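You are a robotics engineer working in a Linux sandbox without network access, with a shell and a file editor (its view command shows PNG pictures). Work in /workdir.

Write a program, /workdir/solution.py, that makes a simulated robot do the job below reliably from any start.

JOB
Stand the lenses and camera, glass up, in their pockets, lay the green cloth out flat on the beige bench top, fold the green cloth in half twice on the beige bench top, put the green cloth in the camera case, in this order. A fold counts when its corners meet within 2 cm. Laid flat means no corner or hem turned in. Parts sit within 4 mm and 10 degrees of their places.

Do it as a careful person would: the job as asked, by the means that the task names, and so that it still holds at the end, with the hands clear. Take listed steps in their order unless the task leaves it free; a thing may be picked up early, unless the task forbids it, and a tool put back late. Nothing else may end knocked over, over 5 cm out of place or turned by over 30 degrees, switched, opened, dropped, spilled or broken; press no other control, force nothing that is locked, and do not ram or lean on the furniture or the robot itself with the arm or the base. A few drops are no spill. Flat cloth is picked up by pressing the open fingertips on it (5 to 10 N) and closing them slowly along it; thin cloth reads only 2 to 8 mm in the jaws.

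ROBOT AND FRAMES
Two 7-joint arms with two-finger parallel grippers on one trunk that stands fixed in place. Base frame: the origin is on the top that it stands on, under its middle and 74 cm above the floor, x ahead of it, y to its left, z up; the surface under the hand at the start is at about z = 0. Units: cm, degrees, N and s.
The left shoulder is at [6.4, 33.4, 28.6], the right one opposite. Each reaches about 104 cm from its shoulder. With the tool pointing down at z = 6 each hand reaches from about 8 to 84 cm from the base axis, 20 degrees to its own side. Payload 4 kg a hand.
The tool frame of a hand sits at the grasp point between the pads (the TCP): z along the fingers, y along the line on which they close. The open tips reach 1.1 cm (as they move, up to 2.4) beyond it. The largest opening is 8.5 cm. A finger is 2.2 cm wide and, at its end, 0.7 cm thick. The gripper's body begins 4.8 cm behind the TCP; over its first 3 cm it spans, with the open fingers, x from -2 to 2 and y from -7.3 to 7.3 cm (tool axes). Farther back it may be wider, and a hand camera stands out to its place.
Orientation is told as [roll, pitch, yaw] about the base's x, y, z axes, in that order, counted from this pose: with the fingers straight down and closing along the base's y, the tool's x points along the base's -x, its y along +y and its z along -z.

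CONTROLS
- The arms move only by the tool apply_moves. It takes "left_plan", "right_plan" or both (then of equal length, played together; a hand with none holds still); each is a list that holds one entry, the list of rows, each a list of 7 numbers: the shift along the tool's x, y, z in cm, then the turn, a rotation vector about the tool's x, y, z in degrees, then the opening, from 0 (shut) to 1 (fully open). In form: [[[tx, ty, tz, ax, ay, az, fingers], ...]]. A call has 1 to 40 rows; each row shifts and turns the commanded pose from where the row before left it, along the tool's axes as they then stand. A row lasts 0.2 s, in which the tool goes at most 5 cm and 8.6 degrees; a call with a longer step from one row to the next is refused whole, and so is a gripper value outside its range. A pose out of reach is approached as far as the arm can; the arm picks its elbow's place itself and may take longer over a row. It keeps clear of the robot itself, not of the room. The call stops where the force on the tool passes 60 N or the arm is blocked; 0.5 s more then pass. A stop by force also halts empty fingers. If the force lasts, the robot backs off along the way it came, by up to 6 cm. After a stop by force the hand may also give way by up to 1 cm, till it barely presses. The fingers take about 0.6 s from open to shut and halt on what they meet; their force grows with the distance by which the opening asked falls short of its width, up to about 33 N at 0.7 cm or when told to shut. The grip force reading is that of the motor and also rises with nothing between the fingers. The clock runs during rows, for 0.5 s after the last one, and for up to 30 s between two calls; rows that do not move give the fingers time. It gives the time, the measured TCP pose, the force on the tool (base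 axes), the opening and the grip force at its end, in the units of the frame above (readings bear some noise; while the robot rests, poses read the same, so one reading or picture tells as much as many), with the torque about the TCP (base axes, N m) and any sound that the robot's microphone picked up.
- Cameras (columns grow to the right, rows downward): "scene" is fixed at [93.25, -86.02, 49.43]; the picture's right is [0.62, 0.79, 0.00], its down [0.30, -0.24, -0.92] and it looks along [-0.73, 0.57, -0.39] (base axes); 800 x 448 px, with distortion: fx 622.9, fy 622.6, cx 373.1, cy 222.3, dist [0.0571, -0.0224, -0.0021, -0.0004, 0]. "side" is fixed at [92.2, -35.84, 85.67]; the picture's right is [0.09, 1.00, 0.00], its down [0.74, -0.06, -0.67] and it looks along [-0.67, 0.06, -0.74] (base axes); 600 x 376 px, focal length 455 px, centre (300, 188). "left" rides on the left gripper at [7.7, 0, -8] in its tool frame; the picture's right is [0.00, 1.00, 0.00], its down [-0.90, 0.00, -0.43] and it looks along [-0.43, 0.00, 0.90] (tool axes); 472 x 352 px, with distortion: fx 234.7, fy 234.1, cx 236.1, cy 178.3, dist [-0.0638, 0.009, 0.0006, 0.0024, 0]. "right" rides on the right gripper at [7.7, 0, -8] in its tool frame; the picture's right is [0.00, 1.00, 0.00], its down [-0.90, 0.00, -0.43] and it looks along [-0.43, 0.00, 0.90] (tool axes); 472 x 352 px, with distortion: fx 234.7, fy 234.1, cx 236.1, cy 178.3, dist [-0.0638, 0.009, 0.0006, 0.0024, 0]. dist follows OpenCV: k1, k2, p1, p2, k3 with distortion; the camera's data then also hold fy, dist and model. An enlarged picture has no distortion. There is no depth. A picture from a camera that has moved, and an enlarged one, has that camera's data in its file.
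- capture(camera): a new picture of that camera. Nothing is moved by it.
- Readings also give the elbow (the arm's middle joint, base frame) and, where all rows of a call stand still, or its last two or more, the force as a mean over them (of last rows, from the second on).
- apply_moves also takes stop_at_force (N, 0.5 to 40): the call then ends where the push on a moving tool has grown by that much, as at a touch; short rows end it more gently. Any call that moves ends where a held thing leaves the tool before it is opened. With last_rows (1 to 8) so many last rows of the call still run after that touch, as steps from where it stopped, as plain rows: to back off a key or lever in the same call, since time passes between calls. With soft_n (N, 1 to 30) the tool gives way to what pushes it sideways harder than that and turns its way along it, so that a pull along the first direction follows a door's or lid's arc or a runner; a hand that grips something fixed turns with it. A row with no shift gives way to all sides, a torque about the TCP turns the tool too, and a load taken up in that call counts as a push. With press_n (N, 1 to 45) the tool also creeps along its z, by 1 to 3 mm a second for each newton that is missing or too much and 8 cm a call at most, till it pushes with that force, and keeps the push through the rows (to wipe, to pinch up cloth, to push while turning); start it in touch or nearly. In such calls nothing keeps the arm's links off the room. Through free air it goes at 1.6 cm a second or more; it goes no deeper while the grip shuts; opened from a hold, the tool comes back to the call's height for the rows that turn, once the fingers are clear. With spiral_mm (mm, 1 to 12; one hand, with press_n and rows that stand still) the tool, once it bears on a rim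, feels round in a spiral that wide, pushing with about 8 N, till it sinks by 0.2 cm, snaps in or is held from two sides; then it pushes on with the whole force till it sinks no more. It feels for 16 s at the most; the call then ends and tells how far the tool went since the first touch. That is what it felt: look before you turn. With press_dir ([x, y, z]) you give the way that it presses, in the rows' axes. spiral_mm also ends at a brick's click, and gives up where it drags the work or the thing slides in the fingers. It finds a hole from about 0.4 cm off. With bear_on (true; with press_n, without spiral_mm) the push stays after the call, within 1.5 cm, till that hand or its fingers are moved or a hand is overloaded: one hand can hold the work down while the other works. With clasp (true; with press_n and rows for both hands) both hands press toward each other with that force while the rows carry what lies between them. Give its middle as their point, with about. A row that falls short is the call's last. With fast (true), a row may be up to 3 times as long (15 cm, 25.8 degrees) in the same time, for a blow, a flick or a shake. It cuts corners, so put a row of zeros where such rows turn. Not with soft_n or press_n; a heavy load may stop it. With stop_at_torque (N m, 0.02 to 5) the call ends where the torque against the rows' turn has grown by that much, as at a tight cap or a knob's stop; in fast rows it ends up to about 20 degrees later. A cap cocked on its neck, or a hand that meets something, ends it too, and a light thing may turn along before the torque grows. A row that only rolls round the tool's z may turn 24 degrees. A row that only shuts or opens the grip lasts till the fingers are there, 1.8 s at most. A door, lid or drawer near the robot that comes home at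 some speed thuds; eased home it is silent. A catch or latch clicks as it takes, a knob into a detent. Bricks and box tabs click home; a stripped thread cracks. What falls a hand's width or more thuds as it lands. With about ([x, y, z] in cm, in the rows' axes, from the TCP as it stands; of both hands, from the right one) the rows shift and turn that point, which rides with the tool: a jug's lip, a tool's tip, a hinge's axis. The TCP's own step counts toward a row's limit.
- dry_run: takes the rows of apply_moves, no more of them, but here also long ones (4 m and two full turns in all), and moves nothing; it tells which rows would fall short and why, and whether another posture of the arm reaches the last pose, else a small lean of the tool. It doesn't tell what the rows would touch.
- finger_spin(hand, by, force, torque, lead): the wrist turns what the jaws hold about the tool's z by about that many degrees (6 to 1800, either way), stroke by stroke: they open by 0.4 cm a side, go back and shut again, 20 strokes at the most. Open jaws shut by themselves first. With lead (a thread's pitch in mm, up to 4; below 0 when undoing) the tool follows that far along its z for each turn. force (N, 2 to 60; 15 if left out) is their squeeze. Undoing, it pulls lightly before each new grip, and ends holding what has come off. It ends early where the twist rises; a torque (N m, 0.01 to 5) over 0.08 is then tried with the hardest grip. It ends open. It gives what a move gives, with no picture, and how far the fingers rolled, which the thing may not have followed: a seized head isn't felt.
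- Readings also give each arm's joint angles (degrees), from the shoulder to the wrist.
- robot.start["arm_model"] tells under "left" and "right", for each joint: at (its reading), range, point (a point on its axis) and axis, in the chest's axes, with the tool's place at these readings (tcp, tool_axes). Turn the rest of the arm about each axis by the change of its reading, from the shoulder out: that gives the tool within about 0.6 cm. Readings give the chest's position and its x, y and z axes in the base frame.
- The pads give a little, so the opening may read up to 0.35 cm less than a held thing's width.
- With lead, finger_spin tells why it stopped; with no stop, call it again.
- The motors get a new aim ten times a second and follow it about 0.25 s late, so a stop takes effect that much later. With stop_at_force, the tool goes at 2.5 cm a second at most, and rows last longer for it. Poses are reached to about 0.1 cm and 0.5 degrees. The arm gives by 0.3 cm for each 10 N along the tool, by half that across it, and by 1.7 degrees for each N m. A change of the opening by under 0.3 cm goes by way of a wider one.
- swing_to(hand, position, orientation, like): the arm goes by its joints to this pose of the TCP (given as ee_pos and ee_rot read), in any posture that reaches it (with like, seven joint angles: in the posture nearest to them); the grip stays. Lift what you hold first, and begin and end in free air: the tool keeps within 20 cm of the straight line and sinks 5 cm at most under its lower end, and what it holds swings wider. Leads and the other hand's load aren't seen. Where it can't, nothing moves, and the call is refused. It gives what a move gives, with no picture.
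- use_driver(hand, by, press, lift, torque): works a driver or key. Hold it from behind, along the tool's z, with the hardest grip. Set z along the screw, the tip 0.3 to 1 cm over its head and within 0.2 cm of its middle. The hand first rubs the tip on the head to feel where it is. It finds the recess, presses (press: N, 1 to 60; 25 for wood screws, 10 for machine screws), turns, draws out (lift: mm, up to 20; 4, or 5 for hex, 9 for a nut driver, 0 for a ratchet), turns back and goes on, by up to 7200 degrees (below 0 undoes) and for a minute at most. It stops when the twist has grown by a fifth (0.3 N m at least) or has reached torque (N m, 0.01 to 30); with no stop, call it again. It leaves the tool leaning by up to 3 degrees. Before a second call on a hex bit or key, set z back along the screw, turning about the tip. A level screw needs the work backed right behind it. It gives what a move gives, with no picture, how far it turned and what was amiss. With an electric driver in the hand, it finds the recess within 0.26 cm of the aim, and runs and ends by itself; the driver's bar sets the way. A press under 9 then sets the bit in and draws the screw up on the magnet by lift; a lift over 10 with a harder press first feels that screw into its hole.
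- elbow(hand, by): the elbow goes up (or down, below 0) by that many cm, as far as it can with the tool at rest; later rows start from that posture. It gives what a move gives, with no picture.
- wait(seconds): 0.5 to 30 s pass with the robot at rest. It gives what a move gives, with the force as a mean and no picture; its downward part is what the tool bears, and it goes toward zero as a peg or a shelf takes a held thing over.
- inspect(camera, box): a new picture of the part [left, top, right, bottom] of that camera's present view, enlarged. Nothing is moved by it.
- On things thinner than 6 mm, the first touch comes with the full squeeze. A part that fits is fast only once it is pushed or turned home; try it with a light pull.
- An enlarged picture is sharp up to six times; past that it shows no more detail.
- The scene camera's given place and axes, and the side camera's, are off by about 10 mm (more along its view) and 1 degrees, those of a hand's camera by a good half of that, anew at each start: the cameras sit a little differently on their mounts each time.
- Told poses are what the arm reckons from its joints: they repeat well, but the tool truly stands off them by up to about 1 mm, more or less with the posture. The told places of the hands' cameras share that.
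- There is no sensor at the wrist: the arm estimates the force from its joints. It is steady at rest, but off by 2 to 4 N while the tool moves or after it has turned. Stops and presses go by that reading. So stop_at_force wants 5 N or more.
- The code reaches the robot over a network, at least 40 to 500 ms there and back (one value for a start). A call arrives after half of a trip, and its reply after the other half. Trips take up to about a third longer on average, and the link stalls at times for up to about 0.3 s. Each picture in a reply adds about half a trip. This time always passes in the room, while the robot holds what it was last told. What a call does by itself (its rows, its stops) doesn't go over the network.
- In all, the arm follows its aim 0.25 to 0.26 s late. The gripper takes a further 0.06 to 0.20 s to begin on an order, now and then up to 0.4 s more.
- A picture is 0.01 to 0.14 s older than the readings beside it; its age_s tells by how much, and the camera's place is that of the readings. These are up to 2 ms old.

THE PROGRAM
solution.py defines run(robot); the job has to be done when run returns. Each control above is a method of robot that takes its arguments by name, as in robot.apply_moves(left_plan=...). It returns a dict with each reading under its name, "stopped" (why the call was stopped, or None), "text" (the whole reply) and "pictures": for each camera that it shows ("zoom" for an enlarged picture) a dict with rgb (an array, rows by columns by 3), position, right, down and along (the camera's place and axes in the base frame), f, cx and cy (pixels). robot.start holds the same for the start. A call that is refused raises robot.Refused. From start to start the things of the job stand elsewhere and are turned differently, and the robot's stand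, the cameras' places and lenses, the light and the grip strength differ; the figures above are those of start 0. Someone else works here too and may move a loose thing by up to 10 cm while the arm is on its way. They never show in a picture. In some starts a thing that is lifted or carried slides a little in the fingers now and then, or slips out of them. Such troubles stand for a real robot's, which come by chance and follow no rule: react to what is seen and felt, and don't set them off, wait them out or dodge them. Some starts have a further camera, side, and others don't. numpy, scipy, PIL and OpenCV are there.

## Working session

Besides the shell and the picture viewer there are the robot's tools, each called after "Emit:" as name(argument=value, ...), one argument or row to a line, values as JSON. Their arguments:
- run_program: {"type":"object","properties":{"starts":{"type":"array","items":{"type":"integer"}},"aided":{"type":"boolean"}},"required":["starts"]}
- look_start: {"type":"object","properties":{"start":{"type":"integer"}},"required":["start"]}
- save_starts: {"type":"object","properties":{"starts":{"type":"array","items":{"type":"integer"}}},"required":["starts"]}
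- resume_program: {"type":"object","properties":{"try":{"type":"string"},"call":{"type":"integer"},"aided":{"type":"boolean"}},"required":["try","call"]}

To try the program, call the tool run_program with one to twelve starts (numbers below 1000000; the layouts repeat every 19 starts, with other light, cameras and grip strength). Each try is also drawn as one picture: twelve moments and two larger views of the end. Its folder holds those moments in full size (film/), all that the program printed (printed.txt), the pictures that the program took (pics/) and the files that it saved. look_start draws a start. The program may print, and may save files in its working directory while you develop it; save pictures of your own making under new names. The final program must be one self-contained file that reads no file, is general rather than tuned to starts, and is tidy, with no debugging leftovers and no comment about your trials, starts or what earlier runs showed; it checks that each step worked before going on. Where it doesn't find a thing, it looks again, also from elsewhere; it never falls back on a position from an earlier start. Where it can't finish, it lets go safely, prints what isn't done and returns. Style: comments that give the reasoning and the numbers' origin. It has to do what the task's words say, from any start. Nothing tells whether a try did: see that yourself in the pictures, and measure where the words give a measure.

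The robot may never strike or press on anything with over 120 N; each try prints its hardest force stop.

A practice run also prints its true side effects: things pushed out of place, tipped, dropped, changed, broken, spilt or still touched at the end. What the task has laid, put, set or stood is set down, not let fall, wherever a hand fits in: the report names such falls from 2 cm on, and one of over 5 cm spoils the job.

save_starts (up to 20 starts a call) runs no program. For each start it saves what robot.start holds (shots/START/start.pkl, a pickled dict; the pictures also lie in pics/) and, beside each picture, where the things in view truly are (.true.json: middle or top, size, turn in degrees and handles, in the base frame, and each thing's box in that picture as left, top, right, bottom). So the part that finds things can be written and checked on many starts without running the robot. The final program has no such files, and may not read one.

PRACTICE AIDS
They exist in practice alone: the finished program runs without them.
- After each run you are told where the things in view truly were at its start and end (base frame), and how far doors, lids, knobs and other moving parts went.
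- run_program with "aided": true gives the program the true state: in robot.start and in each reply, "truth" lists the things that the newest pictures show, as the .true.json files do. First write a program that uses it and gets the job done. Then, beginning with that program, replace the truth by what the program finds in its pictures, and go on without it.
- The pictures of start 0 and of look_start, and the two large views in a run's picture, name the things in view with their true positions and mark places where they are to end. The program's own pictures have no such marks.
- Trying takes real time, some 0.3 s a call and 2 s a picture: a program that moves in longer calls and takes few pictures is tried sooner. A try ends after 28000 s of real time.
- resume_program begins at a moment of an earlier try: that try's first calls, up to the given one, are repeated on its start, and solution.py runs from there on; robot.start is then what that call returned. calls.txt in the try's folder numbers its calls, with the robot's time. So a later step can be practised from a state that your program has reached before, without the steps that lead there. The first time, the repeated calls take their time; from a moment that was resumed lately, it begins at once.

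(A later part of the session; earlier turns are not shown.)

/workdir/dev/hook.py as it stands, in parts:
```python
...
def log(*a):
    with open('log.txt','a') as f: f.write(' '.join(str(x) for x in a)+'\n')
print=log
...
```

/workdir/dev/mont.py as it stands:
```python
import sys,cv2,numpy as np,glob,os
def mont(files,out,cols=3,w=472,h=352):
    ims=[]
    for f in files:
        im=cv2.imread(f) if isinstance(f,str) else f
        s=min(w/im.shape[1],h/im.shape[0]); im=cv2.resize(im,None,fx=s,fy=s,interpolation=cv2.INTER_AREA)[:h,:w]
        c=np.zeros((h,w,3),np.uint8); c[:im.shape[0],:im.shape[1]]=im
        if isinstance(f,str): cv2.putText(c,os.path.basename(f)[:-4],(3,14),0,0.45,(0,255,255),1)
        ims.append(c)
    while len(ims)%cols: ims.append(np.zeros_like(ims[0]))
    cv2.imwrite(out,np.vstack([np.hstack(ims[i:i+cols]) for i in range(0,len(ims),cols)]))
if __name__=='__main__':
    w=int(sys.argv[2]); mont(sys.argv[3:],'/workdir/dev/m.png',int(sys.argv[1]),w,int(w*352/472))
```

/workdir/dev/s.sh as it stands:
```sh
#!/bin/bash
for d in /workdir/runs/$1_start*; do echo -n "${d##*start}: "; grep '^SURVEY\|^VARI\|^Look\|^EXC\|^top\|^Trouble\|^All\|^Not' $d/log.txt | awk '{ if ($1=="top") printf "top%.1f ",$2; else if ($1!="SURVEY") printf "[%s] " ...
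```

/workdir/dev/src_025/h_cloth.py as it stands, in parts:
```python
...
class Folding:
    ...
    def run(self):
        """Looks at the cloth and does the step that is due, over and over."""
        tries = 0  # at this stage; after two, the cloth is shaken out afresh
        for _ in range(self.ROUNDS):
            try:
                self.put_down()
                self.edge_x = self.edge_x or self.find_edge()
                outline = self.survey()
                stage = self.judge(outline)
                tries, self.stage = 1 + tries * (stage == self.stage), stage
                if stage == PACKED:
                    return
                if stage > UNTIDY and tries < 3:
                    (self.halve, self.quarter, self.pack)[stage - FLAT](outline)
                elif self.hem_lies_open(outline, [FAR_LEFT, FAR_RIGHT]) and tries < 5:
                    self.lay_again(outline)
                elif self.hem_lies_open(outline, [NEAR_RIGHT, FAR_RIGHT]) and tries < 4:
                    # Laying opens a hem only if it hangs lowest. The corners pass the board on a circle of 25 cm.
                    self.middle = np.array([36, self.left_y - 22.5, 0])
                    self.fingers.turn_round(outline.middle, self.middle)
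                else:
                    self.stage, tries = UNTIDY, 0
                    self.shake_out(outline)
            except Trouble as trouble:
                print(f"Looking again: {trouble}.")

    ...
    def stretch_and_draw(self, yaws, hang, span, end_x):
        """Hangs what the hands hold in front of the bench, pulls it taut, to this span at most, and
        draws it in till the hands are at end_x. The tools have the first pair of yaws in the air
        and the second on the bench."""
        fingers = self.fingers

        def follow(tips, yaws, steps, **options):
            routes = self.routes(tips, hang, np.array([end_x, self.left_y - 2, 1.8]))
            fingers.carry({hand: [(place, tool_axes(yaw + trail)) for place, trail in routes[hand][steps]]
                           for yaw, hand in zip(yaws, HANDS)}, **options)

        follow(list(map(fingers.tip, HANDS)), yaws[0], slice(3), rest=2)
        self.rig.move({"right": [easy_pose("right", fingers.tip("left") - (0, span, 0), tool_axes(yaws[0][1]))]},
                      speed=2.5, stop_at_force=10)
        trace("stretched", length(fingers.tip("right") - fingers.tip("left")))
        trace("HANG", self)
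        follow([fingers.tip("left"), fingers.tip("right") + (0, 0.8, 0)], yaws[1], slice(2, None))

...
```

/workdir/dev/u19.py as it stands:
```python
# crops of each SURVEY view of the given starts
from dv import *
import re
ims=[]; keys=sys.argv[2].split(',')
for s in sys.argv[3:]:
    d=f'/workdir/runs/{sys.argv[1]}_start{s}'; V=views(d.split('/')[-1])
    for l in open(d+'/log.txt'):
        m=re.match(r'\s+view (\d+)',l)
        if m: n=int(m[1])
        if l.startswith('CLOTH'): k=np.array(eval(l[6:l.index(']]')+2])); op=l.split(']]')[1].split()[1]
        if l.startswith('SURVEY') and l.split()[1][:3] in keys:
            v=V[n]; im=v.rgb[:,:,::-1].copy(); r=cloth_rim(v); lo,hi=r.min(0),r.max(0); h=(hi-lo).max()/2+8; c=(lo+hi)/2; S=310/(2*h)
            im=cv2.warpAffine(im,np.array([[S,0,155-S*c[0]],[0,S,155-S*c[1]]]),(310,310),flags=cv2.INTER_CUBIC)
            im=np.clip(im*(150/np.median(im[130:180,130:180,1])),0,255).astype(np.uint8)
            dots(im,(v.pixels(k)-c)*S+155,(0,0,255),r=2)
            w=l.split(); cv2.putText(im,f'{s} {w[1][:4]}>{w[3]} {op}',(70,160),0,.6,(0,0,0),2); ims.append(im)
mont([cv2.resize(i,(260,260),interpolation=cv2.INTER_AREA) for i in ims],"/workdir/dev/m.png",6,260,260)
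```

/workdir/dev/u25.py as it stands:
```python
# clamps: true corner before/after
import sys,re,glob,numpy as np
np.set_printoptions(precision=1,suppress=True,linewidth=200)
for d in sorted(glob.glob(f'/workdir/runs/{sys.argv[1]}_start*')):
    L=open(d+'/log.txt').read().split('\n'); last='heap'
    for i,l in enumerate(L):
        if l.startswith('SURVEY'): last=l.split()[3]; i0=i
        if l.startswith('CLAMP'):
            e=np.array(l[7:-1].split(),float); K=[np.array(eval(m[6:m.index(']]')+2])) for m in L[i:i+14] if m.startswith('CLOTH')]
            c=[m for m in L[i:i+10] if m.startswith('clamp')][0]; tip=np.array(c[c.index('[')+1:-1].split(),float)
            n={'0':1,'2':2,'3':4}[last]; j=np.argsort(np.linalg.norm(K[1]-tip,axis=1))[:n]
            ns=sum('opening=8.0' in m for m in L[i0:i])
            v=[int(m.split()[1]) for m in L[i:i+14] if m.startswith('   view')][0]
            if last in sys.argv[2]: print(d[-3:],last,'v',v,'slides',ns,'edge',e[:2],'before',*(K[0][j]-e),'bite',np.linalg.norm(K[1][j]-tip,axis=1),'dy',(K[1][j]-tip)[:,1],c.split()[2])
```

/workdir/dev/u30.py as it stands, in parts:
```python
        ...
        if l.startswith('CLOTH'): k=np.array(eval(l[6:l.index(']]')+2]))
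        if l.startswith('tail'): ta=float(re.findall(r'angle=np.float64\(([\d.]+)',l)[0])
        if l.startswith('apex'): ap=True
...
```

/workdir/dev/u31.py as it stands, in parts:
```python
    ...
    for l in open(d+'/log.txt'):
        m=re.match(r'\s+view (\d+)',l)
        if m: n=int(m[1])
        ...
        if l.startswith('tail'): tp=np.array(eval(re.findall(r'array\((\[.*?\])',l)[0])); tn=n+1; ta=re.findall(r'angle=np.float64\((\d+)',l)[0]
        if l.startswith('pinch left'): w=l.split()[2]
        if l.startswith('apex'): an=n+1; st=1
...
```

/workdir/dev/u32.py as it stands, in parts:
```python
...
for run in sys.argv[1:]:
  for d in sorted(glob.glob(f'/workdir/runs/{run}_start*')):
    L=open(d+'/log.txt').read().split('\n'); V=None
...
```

View /workdir/dev/m.png

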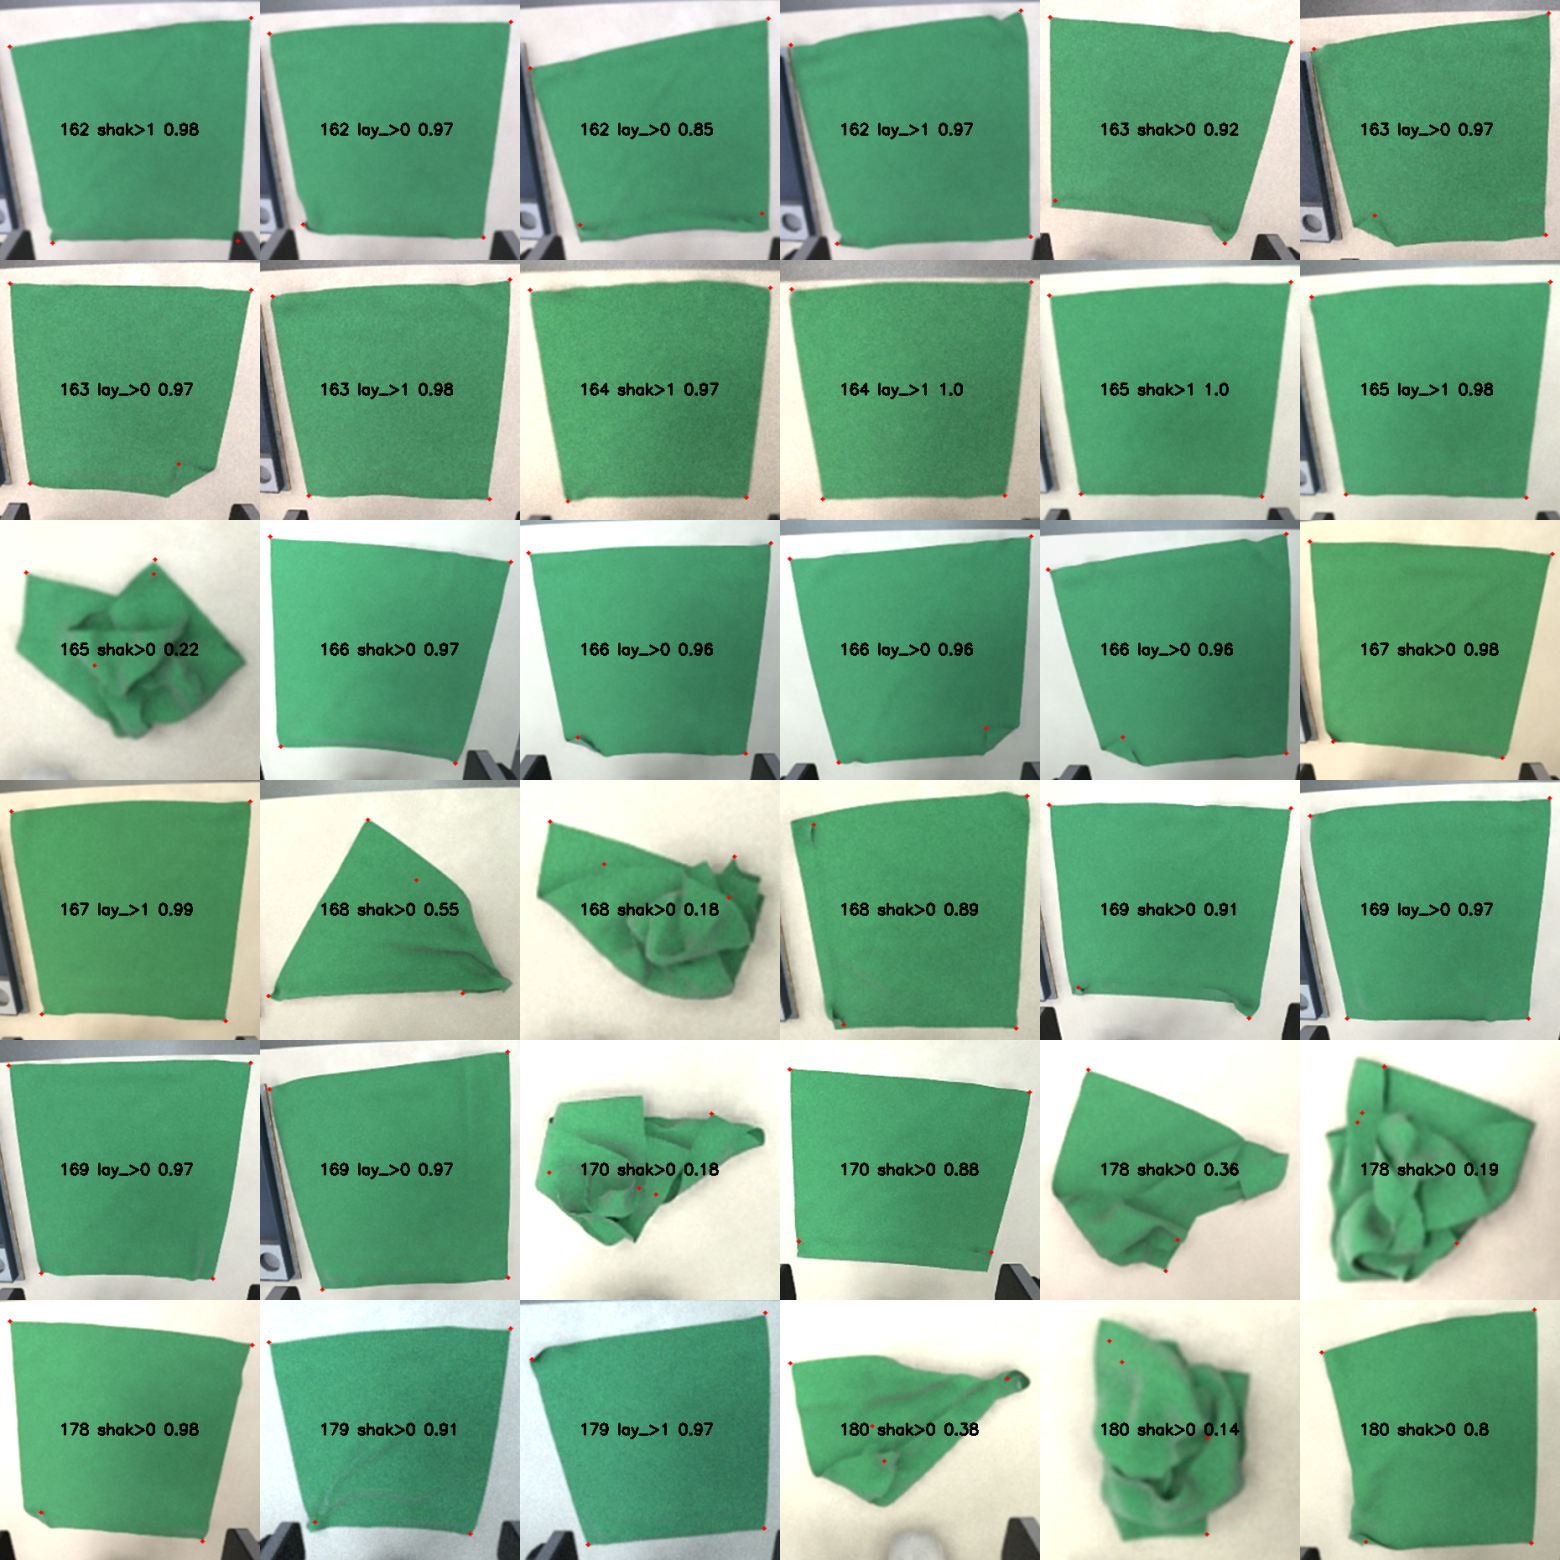

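```bash
cd /workdir/dev; cat > u35.py <<'E'
# every shake_out: tail, apex, holds, result
from dv import *
import re
np.set_printoptions(precision=1)
for run in sys.argv[1:]:
  for d in sorted(glob.glob(f'/workdir/runs/{run}_start*')):
    L=open(d+'/log.txt').read().split('\n'); row=[]; n=0; lp=None; first=True
    for i,l in enumerate(L):
        m=re.match(r'\s+view (\d+)',l)
        if m: n=int(m[1])
        if l.startswith('tail'): row.append('v%d t%.0f'%(n,float(re.findall(r'angle=np.float64\(([\d.]+)',l)[0])))
        if l.startswith('pinch left'): row.append('w%.2f'%float(l.split()[2]))
        if l.startswith('stretched'): row.append('S%.1f'%float(l.split()[1]))
        if l.startswith('apex'): row.append('v%d a%.0f d%.0f x%.0f'%(n,float(re.findall(r'angle=np.float64\(([\d.]+)',l)[0]),float(l.split()[-1]),float(re.findall(r'\[ *([\d.]+)',l)[0])))
        if l.startswith('beyond'): row.append('b%.1f'%float(l.split()[1]))
        if l.startswith('clamp'): row.append('c%.2f'%float(l.split()[2]))
        if l.startswith('Looking') and 'FORCED' not in l: row.append('!'+l[15:40])
        if l.startswith('SURVEY'):
            if l.split()[1]=='shake_out': print(run[1:],d[-3:],'1st' if first else '   ',*row,'=>',l.split()[3],L[i-1].split(']]')[1].split()[1],re.sub(r' +',' ',l[l.index('gaps')+5:l.index('wav')+8]).replace('sides ','')); first=False
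            row=[]
E
python3 u35.py 025 024
```

```text
25 162 1st v17 t89 v18 t90 w0.15 S40.1 v20 a99 d31 x57 b3.4 c0.15 S33.1 => 1 0.98 [0.27 0.62 0.21 0.28] [35.01 35.87 35.14 34.46] wav 0.54
25 163 1st v17 t70 v18 t71 w0.16 S39.9 v20 a106 d28 x56 b3.2 c0.16 S32.1 => 0 0.92 [0.25 1.55 0.09 0.17] [35.9 36.68 35.18 32.9 ] wav 3.53
25 164 1st v18 t62 w0.21 S39.6 v20 a109 d27 x52 b3.6 b3.3 c0.17 S30.0 => 1 0.97 [0.47 0.76 0.63 0.36] [34.9 35.58 34.76 35.25] wav 0.91
25 165 1st v18 t67 w0.20 S39.9 v20 a113 d28 x52 b3.8 b3.5 b3.4 c0.17 S32.1 => 1 1.0 [0.54 0.76 0.06 0.24] [35.56 35.67 35.19 35.57] wav 0.66
25 165     v36 t100 !the cloth's tail can't be => 0 0.22 [0.43 0.11 0.37 0.1 ] [15.42 15.43 8.94 19.02] wav 6.50
25 166 1st v17 t56 v18 t57 w0.16 S39.8 v20 a99 d26 x55 b3.0 c0.16 S32.3 => 0 0.97 [0.9 0.43 0.05 0.22] [35.78 35.57 35.2 35.79] wav 1.58
25 167 1st v18 t96 w0.00 w0.15 S39.9 v20 a112 d27 x52 b3.5 b3.4 c0.15 S30.5 => 0 0.98 [1.32 0.79 0.15 0.17] [35.48 35.5 35.16 34.74] wav 0.78
25 168 1st v18 t96 v19 t94 w0.15 S39.9 !stopped in row 4 (left ha => 0 0.55 [1.12 2.64 0.31 0.44] [46.29 2.33 35.28 37.07] wav 3.83
25 168     v24 t99 !the cloth's tail can't be => 0 0.18 [0.27 1.41 1.72 1.73] [21.82 14.7 21.71 6.75] wav 2.89
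25 168     v28 t101 w0.24 S40.0 v30 a101 d27 x55 b3.1 c0.15 S31.5 => 0 0.89 [1.27 0.1 0.98 0.44] [32.73 35.57 32.47 34.41] wav 1.14
25 169 1st v17 t94 w0.00 w0.16 S39.8 v19 a105 d27 x53 b3.5 b3.4 c0.16 S30.7 => 0 0.91 [0.38 1.51 0.27 0.27] [35.99 36.19 35.35 32.22] wav 3.16
25 170 1st v18 t95 w0.12 w0.16 S39.8 v20 a50 d5 x35 !the lowest point wasn't t => 0 0.18 [1.01 2.14 1.64 0.06] [13.97 22.65 19.63 10.17] wav 1.78
25 170     v24 t112 w0.16 S40.0 v26 a105 d27 x53 b3.1 c0.16 S31.8 => 0 0.88 [0.24 0.33 0.32 0.23] [35.53 31.23 35.48 31.44] wav 0.48
25 178 1st v17 t88 w0.05 w0.16 S39.9 v19 a109 d27 x50 b4.5 b3.9 b3.9 !the corner doesn't come t => 0 0.36 [0.4 0.03 3.64 0.31] [19.3 23.05 31.26 15.11] wav 4.35
25 178     v28 t94 !the cloth's tail can't be => 0 0.19 [0.66 0.68 1.12 0.14] [ 8.26 18.08 14.86 20.48] wav 2.21
25 178     v32 t99 w0.21 S40.0 v34 a106 d28 x54 b3.1 c0.16 S32.2 => 0 0.98 [2.15 0.53 0.16 0.14] [35.36 34.81 34.92 34.34] wav 1.43
25 179 1st v17 t91 w0.15 S39.8 v19 a111 d24 x50 b3.6 b3.3 c0.15 S29.1 => 0 0.91 [0.56 0.79 0.11 0.32] [31.38 35.48 35.52 32.84] wav 1.31
25 180 1st v17 t96 w0.15 S39.9 v19 a111 d24 x51 b3.8 b3.5 b3.5 !the corner doesn't come t => 0 0.38 [0.19 0.56 4.61 0.51] [14.01 33.4 37.28 16.08] wav 2.20
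25 180     v28 t87 !the cloth's tail can't be => 0 0.14 [1.14 0.76 0.04 1.02] [ 8.06 13.8 12.42 19.8 ] wav 1.66
25 180     v32 t101 w0.20 S39.6 v34 a96 d21 x49 b4.6 b3.4 c0.15 S30.5 => 0 0.8 [0.36 0.24 0.42 0.33] [31.96 35.73 29.09 30.51] wav 2.07
24 143 1st v17 t63 v18 t66 w0.15 S40.1 v20 a107 d25 x54 b3.1 c0.15 S32.2 => 1 0.98 [0.07 0.3 0.19 0.21] [34.33 35.98 35.45 35.22] wav 1.16
24 143     v30 t94 !the cloth's tail can't be => 0 0.19 [0.56 0.87 1.66 0.13] [15.2 17.95 11.9 14.75] wav 2.62
24 143     v34 t97 w0.12 w0.15 S39.4 v36 a102 d24 x52 b2.5 c0.15 S29.2 => 0 0.88 [0.33 0.2 0.09 0.18] [30.77 35.66 32.45 34.58] wav 0.59
24 144 1st v17 t68 v18 t69 w0.20 S39.9 v20 a107 d24 x54 b2.8 c0.16 S32.4 => 1 0.98 [0.82 0.28 0.11 0.18] [35.4 35.61 35.27 35.46] wav 0.70
24 144     v30 t94 w0.00 w0.16 S37.3 v32 a103 d25 x54 b3.0 c0.16 S30.8 => 0 0.28 [0.46 2.31 2.36 0.19] [20.41 26.54 15.62 17.59] wav 2.93
24 144     v48 t103 w0.20 S40.1 v50 a103 d26 x54 b2.9 c0.16 S32.4 => 0 0.98 [2.21 0.74 1.09 0.59] [35.54 35.45 35.85 35.63] wav 1.42
24 145 1st v18 t68 w0.21 S40.0 v20 a105 d28 x52 b2.4 b2.7 c0.17 S32.7 => 1 0.98 [0.82 0.63 0.29 0.31] [34.86 36.02 35.4 35.53] wav 1.05
24 145     v39 t99 !the cloth's tail can't be => 0 0.21 [1.86 1.4 1.41 1.19] [10.72 24.51 5.24 28.43] wav 3.79
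24 145     v42 t105 v43 t110 w0.21 S40.0 v45 a101 d26 x55 b2.8 c0.17 S32.6 => 0 0.98 [1.6 0.19 0.73 0.22] [35.65 36.27 35.49 35.1 ] wav 1.09
24 146 1st v18 t93 w0.00 w0.13 v20 t100 w0.16 S39.8 v22 a111 d28 x52 b3.2 c0.16 S31.1 => 1 0.98 [0.05 0.3 0.13 0.2 ] [34.91 35.27 34.83 35.31] wav 0.57
24 146     v34 t69 w0.16 S39.7 v36 a103 d24 x51 b2.8 c0.16 S31.9 => 0 0.94 [0.39 0.6 0.17 0.31] [32.88 36.04 35.76 34.27] wav 1.22
24 147 1st v17 t93 w0.13 w0.20 S40.0 v19 a108 d26 x53 b2.4 b2.4 b2.4 c0.16 S30.8 => 0 0.93 [0.37 0.39 0.19 0.19] [32.9 35.7 35.63 32.59] wav 1.02
24 147     v33 t113 !the cloth's tail can't be => 0 0.14 [3.14 0.55 0.07 4.88] [13.73 11.62 16.25 21.91] wav 2.72
24 147     v37 t100 v38 t101 v39 t98 w0.13 w0.16 S39.9 v41 a110 d26 x54 b3.2 c0.16 S32.0 => 0 0.97 [2.19 0.2 0.48 0.15] [35.09 35.66 35.34 35.33] wav 1.54
24 148 1st v18 t94 w0.16 S39.8 v20 a110 d27 x53 b3.0 c0.16 S32.5 => 0 0.98 [1.41 0.27 0.07 0.15] [35.16 35.16 34.81 34.58] wav 0.98
24 148     v30 t82 w0.24 S39.3 v32 a110 d22 x52 b2.7 c0.16 S29.6 => 0 0.88 [1.24 0.39 0.27 0.24] [32.12 35.74 32.08 33.67] wav 0.94
24 148     v42 t35 w0.16 S40.0 v44 a106 d13 x43 !the lowest point wasn't t => 0 0.25 [0.54 2.48 4.6 0.14] [ 9.22 39.28 15.32 29.52] wav 6.80
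24 149 1st v18 t92 !the cloth's tail can't be => 0 0.19 [1.21 0.07 2.42 0.18] [21.72 11.36 13.78 11.68] wav 4.39
24 149     v22 t101 v23 t106 v24 t107 v25 t108 w0.25 S40.1 v27 a116 d21 x51 b2.8 c0.15 S28.9 => 0 0.96 [0.14 0.43 0.5 0.34] [33.7 34.08 35.99 35.25] wav 1.81
24 149     v43 t98 w0.21 S39.6 v45 a103 d21 x52 b2.6 c0.15 S29.4 => 0 0.84 [0.32 0.6 1.3 0.18] [30.51 35.22 32.05 32.84] wav 1.44
24 150 1st v17 t95 w0.00 w0.17 S39.9 v19 a110 d24 x50 b2.7 c0.17 S28.5 => 0 0.93 [0.8 0.66 0.16 0.38] [30.91 35.78 35.52 33.7 ] wav 1.20
24 150     v29 t67 w0.21 S39.2 v31 a104 d27 x48 b2.9 c0.21 S31.1 => 0 0.52 [0.74 0.22 0.74 1.08] [34.73 35.84 0.37 50.73] wav 0.33
24 150     v38 t103 !the cloth's tail can't be => 0 0.17 [0.33 0.4 1.49 0.16] [12.43 10.62 13.69 17.84] wav 5.36
24 150     v41 t90 w0.17 S39.9 v43 a104 d24 x52 b2.9 c0.17 S29.3 => 0 0.87 [0.24 0.42 0.61 0.08] [30.45 35.93 34.39 30.75] wav 1.49
24 151 1st v18 t85 v19 t88 w0.00 w0.12 v21 t107 w0.20 S39.9 v23 a106 d27 x55 b3.0 c0.16 S32.1 => 1 0.98 [0.48 0.14 0.22 0.26] [35.13 35.23 34.84 35.54] wav 0.55
24 152 1st v17 t95 w0.13 w0.16 S40.0 v19 a109 d25 x51 b2.9 c0.16 S27.9 => 0 0.84 [1.61 0.48 0.11 0.27] [31.18 35.98 30.84 36.73] wav 2.44
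24 152     !the right hand fell short => 0 0.94 [0.36 0.15 0.24 0.85] [35.34 32.57 35.79 34.98] wav 1.91
24 152     !the right hand fell short => 0 0.94 [0.33 0.15 0.17 0.91] [35.4 32.49 35.79 34.99] wav 1.92
24 152     !the right hand fell short => 0 0.94 [0.36 0.13 0.26 0.9 ] [35.35 32.56 35.82 34.97] wav 1.90
24 152     !the right hand fell short => 0 0.94 [0.38 0.15 0.17 0.89] [35.36 32.54 35.79 35. ] wav 1.90
24 152     !the right hand fell short => 0 0.94 [0.37 0.18 0.16 0.85] [35.42 32.57 35.73 34.97] wav 1.88
24 155 1st v17 t82 w0.04 w0.13 v19 t80 w0.00 w0.00 v21 t85 w0.20 S39.8 v23 a107 d26 x54 b2.7 c0.15 S30.5 => 0 0.89 [0.79 0.53 0.03 0.18] [31.94 35.67 32.09 34.74] wav 1.40
24 155     v33 t94 !the cloth's tail can't be => 0 0.2 [0.02 1.16 0.07 0.31] [15.66 21.69 8.57 14.4 ] wav 6.07
24 155     v37 t96 v38 t97 v39 t100 w0.00 w0.15 S40.0 v41 a100 d23 x53 b2.5 c0.15 S30.6 => 0 0.96 [1.13 0.08 0.41 0.24] [33.45 35.26 35.1 35.42] wav 0.76
24 161 1st v17 t98 w0.12 w0.20 S40.1 v19 a110 d25 x52 b1.6 b1.7 b1.6 !the corner doesn't come t => 0 0.31 [0.05 2.25 3.39 0.77] [22.11 33.07 24.65 9.11] wav 3.98
24 161     v28 t77 w0.24 S39.9 v30 a108 d27 x52 b1.5 b1.6 b1.8 !the corner doesn't come t => 0 0.34 [1.76 1.57 0.51 0.06] [21.87 28.4 21.6 14.53] wav 4.91
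24 161     v39 t96 w0.20 S39.8 v41 a107 d23 x52 b1.6 b2.2 b2.2 !the corner doesn't come t => 0 0.25 [ 1.38 11.18 27.34 2. ] [26.93 38.5 36.3 11.5 ] wav 23.4
```

```bash
cd /workdir/dev; for s in 162 163 164 165 167 169 179; do echo $s; grep -B1 '^SURVEY \(lay\|hal\|qua\|pac\)' ../runs/025_start$s/log.txt | grep -v '^--' | sed 's/SURVEY //; s/  */ /g' | cut -c1-125 | paste - - | sed 's/CLOTH //; s/, /,/g; s/miss [0-9][0-9]\..//; s/\[\[[0-9., -]*\]*,*\[*[0-9.,-]*$//' ; done; python3 u19.py 025 hal,qua,pac 162 163 164 165 167 179; grep -h '^beyond' ../runs/025*/log.txt | awk '{printf "%.1f/%.1f ",$2,$3}'; echo; python3 u25.py 025 0
```

```text
162
[[54.7,-22.9,0.1],[55.3,-58.3,0.1],[20.1,-58.1,0.1],[22.4,-24.5,1.6]] 1.6 0.97 	lay_again -> 0  area 1233 gaps [0.74 0.67 0.33 0.48] sides [32.64 35.69 35.72 35.61] wav 1.19 
[[22.9,-25.8,0.5],[26.1,-57.6,0.2],[55.1,-55.4,0.4],[49.4,-21.1,0.1]] 1.7 0.85 	lay_again -> 0  area 1077 gaps [0.46 0.81 0.17 0.65] sides [34.26 33.11 35.34 30.59] wav 1.58 
[[53.1,-21.3,0.1],[56.4,-54.2,0.1],[21.5,-59.2,0.1],[19.8,-24.3,1.6]] 1.6 0.97 	lay_again -> 1  area 1231 gaps [0.85 0.33 0.5 0.68] sides [34.42 34.41 34.72 35.11] wav 0.95 
[[54.8,-36.2,0.1],[28.2,-57.3,0.3],[27.4,-57.7,0.1],[54.1,-34.0,0.1]] 1.6 0.5 	halve -> 2 miss 2.3 area 634 gaps [0.42 0.08 0.16 0.55] sides [35.63 17.64 35.54 17.43] wav 0.56 
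[[54.1,-43.6,1.0],[54.2,-43.7,0.1],[54.3,-43.9,0.9],[55.1,-42.3,0.9]] 1.6 0.26 	quarter -> 3 miss 1.8 area 324 gaps [0.29 0.25 0.56 0.14] sides [18.53 18.14 18.14 17.74] wav 0.39 
[[31.7,-0.3,1.9],[31.2,-0.9,1.4],[31.0,-0.3,1.6],[30.5,-1.9,2.1]] 3.8 0.26 	pack -> 4 miss 2.0 area 330 gaps [1.17 0.06 0.32 0.55] sides [18.6 17.83 18.56 18.82] wav 0.71 [[30.1,0.5],[31.3,-18.0],[
163
[[53.4,-21.4,0.1],[57.0,-55.2,0.5],[22.4,-58.9,0.1],[25.4,-27.9,0.2]] 1.5 0.97 	lay_again -> 0  area 1227 gaps [0.09 0.16 0.17 0.55] sides [35.26 34.73 34.97 30.64] wav 4.11 
[[21.0,-25.1,1.3],[25.9,-53.0,0.5],[53.9,-61.0,0.2],[55.5,-25.8,0.1]] 1.6 0.97 	lay_again -> 0  area 1233 gaps [0.74 0.09 0.09 0.26] sides [35.66 28.42 35.31 36.02] wav 5.48 
[[54.1,-23.0,0.1],[55.4,-57.3,0.4],[20.1,-58.5,0.8],[18.8,-24.2,0.2]] 1.4 0.98 	lay_again -> 1  area 1248 gaps [0.62 0.05 0.1 0.56] sides [34.35 35.41 35.08 36. ] wav 0.77 
[[54.4,-36.8,0.2],[27.4,-58.3,0.6],[26.3,-58.5,0.1],[54.7,-36.9,0.1]] 1.0 0.51 	halve -> 2 miss 1.2 area 635 gaps [0.3 0.21 0.24 0.41] sides [35.73 18. 35.97 17.73] wav 0.68 [[44.1,-22.8],[15.5,-44.2],
[[54.2,-44.7,0.7],[54.4,-45.2,0.1],[55.2,-44.2,0.2],[53.7,-45.0,0.4]] 2.2 0.25 	quarter -> 3 miss 1.7 area 328 gaps [0.17 0.24 0.88 0.22] sides [18.5 18.11 18.27 18.06] wav 0.65 
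[[31.6,-0.1,1.7],[31.3,-0.2,1.4],[30.4,-0.9,1.5],[31.9,0.0,1.6]] 3.4 0.26 	pack -> 4 miss 1.8 area 334 gaps [1.1 0.16 0.1 0.22] sides [18.54 17.73 18.44 18.46] wav 0.73 [[30.5,0.6],[31.0,-18.0],[4
164
[[56.4,-16.9,0.1],[57.0,-51.1,0.3],[21.8,-51.4,0.4],[21.1,-16.7,0.4]] 1.0 1.0 	lay_again -> 1  area 1247 gaps [0.44 0.33 0.3 0.6 ] sides [35.01 35.26 35.02 35.42] wav 0.49 
[[54.0,-30.0,0.2],[26.8,-50.8,0.4],[26.1,-50.4,0.1],[54.6,-29.5,0.1]] 1.1 0.51 	halve -> 2 miss 0.9 area 630 gaps [0.42 0.34 0.48 0.3 ] sides [35.56 18.4 35.59 17.75] wav 0.77 [[43.9,-15.4],[15.3,-36.5]
[[53.3,-37.2,1.2],[52.8,-37.1,0.1],[53.2,-36.3,0.2],[52.6,-36.4,0.2]] 2.0 0.25 	quarter -> 3 miss 1.5 area 321 gaps [0.19 0.27 0.36 0.14] sides [18.56 17.91 18.38 17.04] wav 0.48 
[[31.8,30.1,1.7],[31.9,29.7,1.4],[31.8,29.2,1.5],[31.9,30.0,1.4]] 3.2 0.26 	pack -> 4 miss 0.9 area 330 gaps [0.54 0.14 0.21 0.11] sides [18.64 17.46 18.23 17.87] wav 0.44 [[31.3,30.6],[31.1,11.9],
165
[[54.6,-24.2,0.1],[55.2,-58.8,0.5],[20.1,-59.2,0.4],[19.5,-24.7,0.2]] 0.8 0.98 	lay_again -> 1  area 1234 gaps [0.53 0.42 0.37 0.28] sides [34.62 35.47 35.2 35.49] wav 0.56 
[[54.6,-36.5,0.1],[28.0,-58.6,0.5],[22.9,-56.1,0.1],[53.6,-37.9,0.1]] 2.9 0.52 	halve -> 0 miss 5.7 area 652 gaps [0.46 0.23 0.07 0.47] sides [35.04 17.84 33.51 17.8 ] wav 3.14 
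167
[[54.9,-23.9,0.1],[55.1,-58.2,0.3],[19.8,-58.4,0.9],[20.1,-23.8,1.1]] 1.3 0.99 	lay_again -> 1  area 1243 gaps [0.69 0.11 0.26 0.59] sides [34.79 35.44 35.28 35.86] wav 1.08 
[[54.2,-36.6,0.2],[27.2,-57.9,0.8],[26.2,-58.4,0.4],[54.5,-36.6,0.1]] 1.0 0.51 	halve -> 2 miss 1.2 area 633 gaps [0.57 0.33 0.12 0.49] sides [35.51 18.09 35.97 17.73] wav 0.79 
[[54.1,-42.7,0.2],[53.4,-42.6,0.1],[54.4,-42.2,0.1],[54.0,-42.7,0.1]] 2.0 0.26 	quarter -> 3 miss 1.1 area 326 gaps [0.18 0.21 0.84 0.36] sides [18.29 17.94 18.6 17.48] wav 0.54 
[[31.5,0.4,1.5],[31.8,-0.3,1.4],[31.0,-0.6,1.4],[31.1,0.3,1.4]] 3.4 0.26 	pack -> 4 miss 1.1 area 335 gaps [0.69 0.58 0.11 0.41] sides [18.88 17.44 18.34 18.1 ] wav 0.56 [[31.0,1.1],[30.2,-17.8],
169
[[54.4,-24.0,0.2],[55.4,-58.0,0.3],[20.2,-58.5,0.1],[19.6,-24.3,0.1]] 1.4 0.97 	lay_again -> 0  area 1233 gaps [0.49 0.37 0.32 0.77] sides [34.2 35.15 35.03 35.42] wav 0.50 
[[22.1,-24.9,1.0],[21.0,-57.6,0.1],[56.4,-59.6,0.1],[57.1,-24.5,0.1]] 1.2 0.97 	lay_again -> 0  area 1237 gaps [1. 0.82 0.34 0.32] sides [33.62 36.35 35.33 36.3 ] wav 0.97 
[[52.3,-21.5,0.3],[55.8,-55.2,0.4],[20.9,-58.8,0.1],[17.5,-24.5,0.1]] 1.2 0.97 	lay_again -> 0  area 1232 gaps [0.31 0.2 0.36 0.73] sides [34.29 35.49 34.49 35.51] wav 0.45 
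179
[[50.0,-14.3,2.0],[55.6,-47.4,0.4],[20.3,-51.4,0.1],[16.6,-17.7,0.1]] 2.0 0.97 	lay_again -> 1  area 1231 gaps [0.45 0.34 0.45 1.23] sides [34.36 35.16 35.05 35.31] wav 0.81 
[[53.1,-28.6,2.0],[26.9,-50.6,0.5],[26.3,-50.7,0.1],[54.5,-29.5,0.1]] 2.0 0.51 	halve -> 2 miss 2.5 area 632 gaps [0.49 0.23 0.23 0.46] sides [35.83 18.05 35.68 17.62] wav 0.49 
[[53.4,-34.7,1.5],[52.8,-35.3,0.1],[53.5,-35.0,0.1],[53.4,-35.7,0.1]] 2.1 0.25 	quarter -> 0 miss 1.7 area 323 gaps [0.15 0.25 0.78 0.14] sides [18.35 18.11 18.41 17.36] wav 0.42 
3.4/1.5 3.8/2.7 3.5/3.4 3.2/1.7 3.7/2.9 3.8/3.2 3.6/2.1 3.3/2.3 3.8/3.0 3.4/3.5 3.8/1.9 3.5/2.2 3.4/2.2 3.0/1.8 3.5/2.6 3.4/2.5 3.8/1.8 3.7/3.0 3.1/2.8 3.5/2.1 3.4/2.1 3.1/2.5 4.5/1.5 3.9/1.9 3.9/2.0 3.1/2.7 3.6/1.8 3.3/1.9 3.7/3.2 3.8/1.8 3.5/2.0 3.5/1.9 4.6/4.0 3.4/3.2 
162 0 v 23 slides 1 edge [ 57.4 -41.3] before [ 2.3  0.8 -2.4] bite [2.6] dy [0.6] 0.15
163 0 v 23 slides 1 edge [ 57.4 -41.5] before [ 2.3  0.8 -2.1] bite [2.4] dy [0.7] 0.16
164 0 v 25 slides 2 edge [ 57.4 -39.9] before [ 2.9 -0.8 -1.6] bite [2.6] dy [-0.8] 0.17
165 0 v 27 slides 3 edge [ 57.4 -41.4] before [ 2.8  0.1 -1.8] bite [2.4] dy [0.1] 0.17
166 0 v 23 slides 1 edge [ 57.2 -36.5] before [ 2.2  0.3 -2.1] bite [2.5] dy [0.3] 0.16
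167 0 v 25 slides 2 edge [ 57.2 -41.2] before [ 3.1 -0.  -1.3] bite [2.4] dy [0.] 0.15
168 0 v 33 slides 1 edge [ 57.4 -41.2] before [-0.9 -0.1  0.1] bite [2.] dy [-0.1] 0.15
169 0 v 24 slides 2 edge [ 57.4 -41.2] before [ 2.8  0.3 -2. ] bite [2.7] dy [0.3] 0.16
170 0 v 29 slides 1 edge [ 57.2 -39.5] before [ 2.9 -0.3 -1.2] bite [2.4] dy [-0.3] 0.16
178 0 v 37 slides 1 edge [ 57.4 -40.6] before [ 2.9 -0.4 -0.8] bite [2.] dy [-0.1] 0.16
179 0 v 24 slides 2 edge [ 57.2 -37.7] before [ 2.6 -0.3 -1.9] bite [2.5] dy [-0.3] 0.15
180 0 v 39 slides 2 edge [ 57.2 -34.4] before [ 3.4 -0.5 -0.1] bite [1.9] dy [-0.2] 0.15
```

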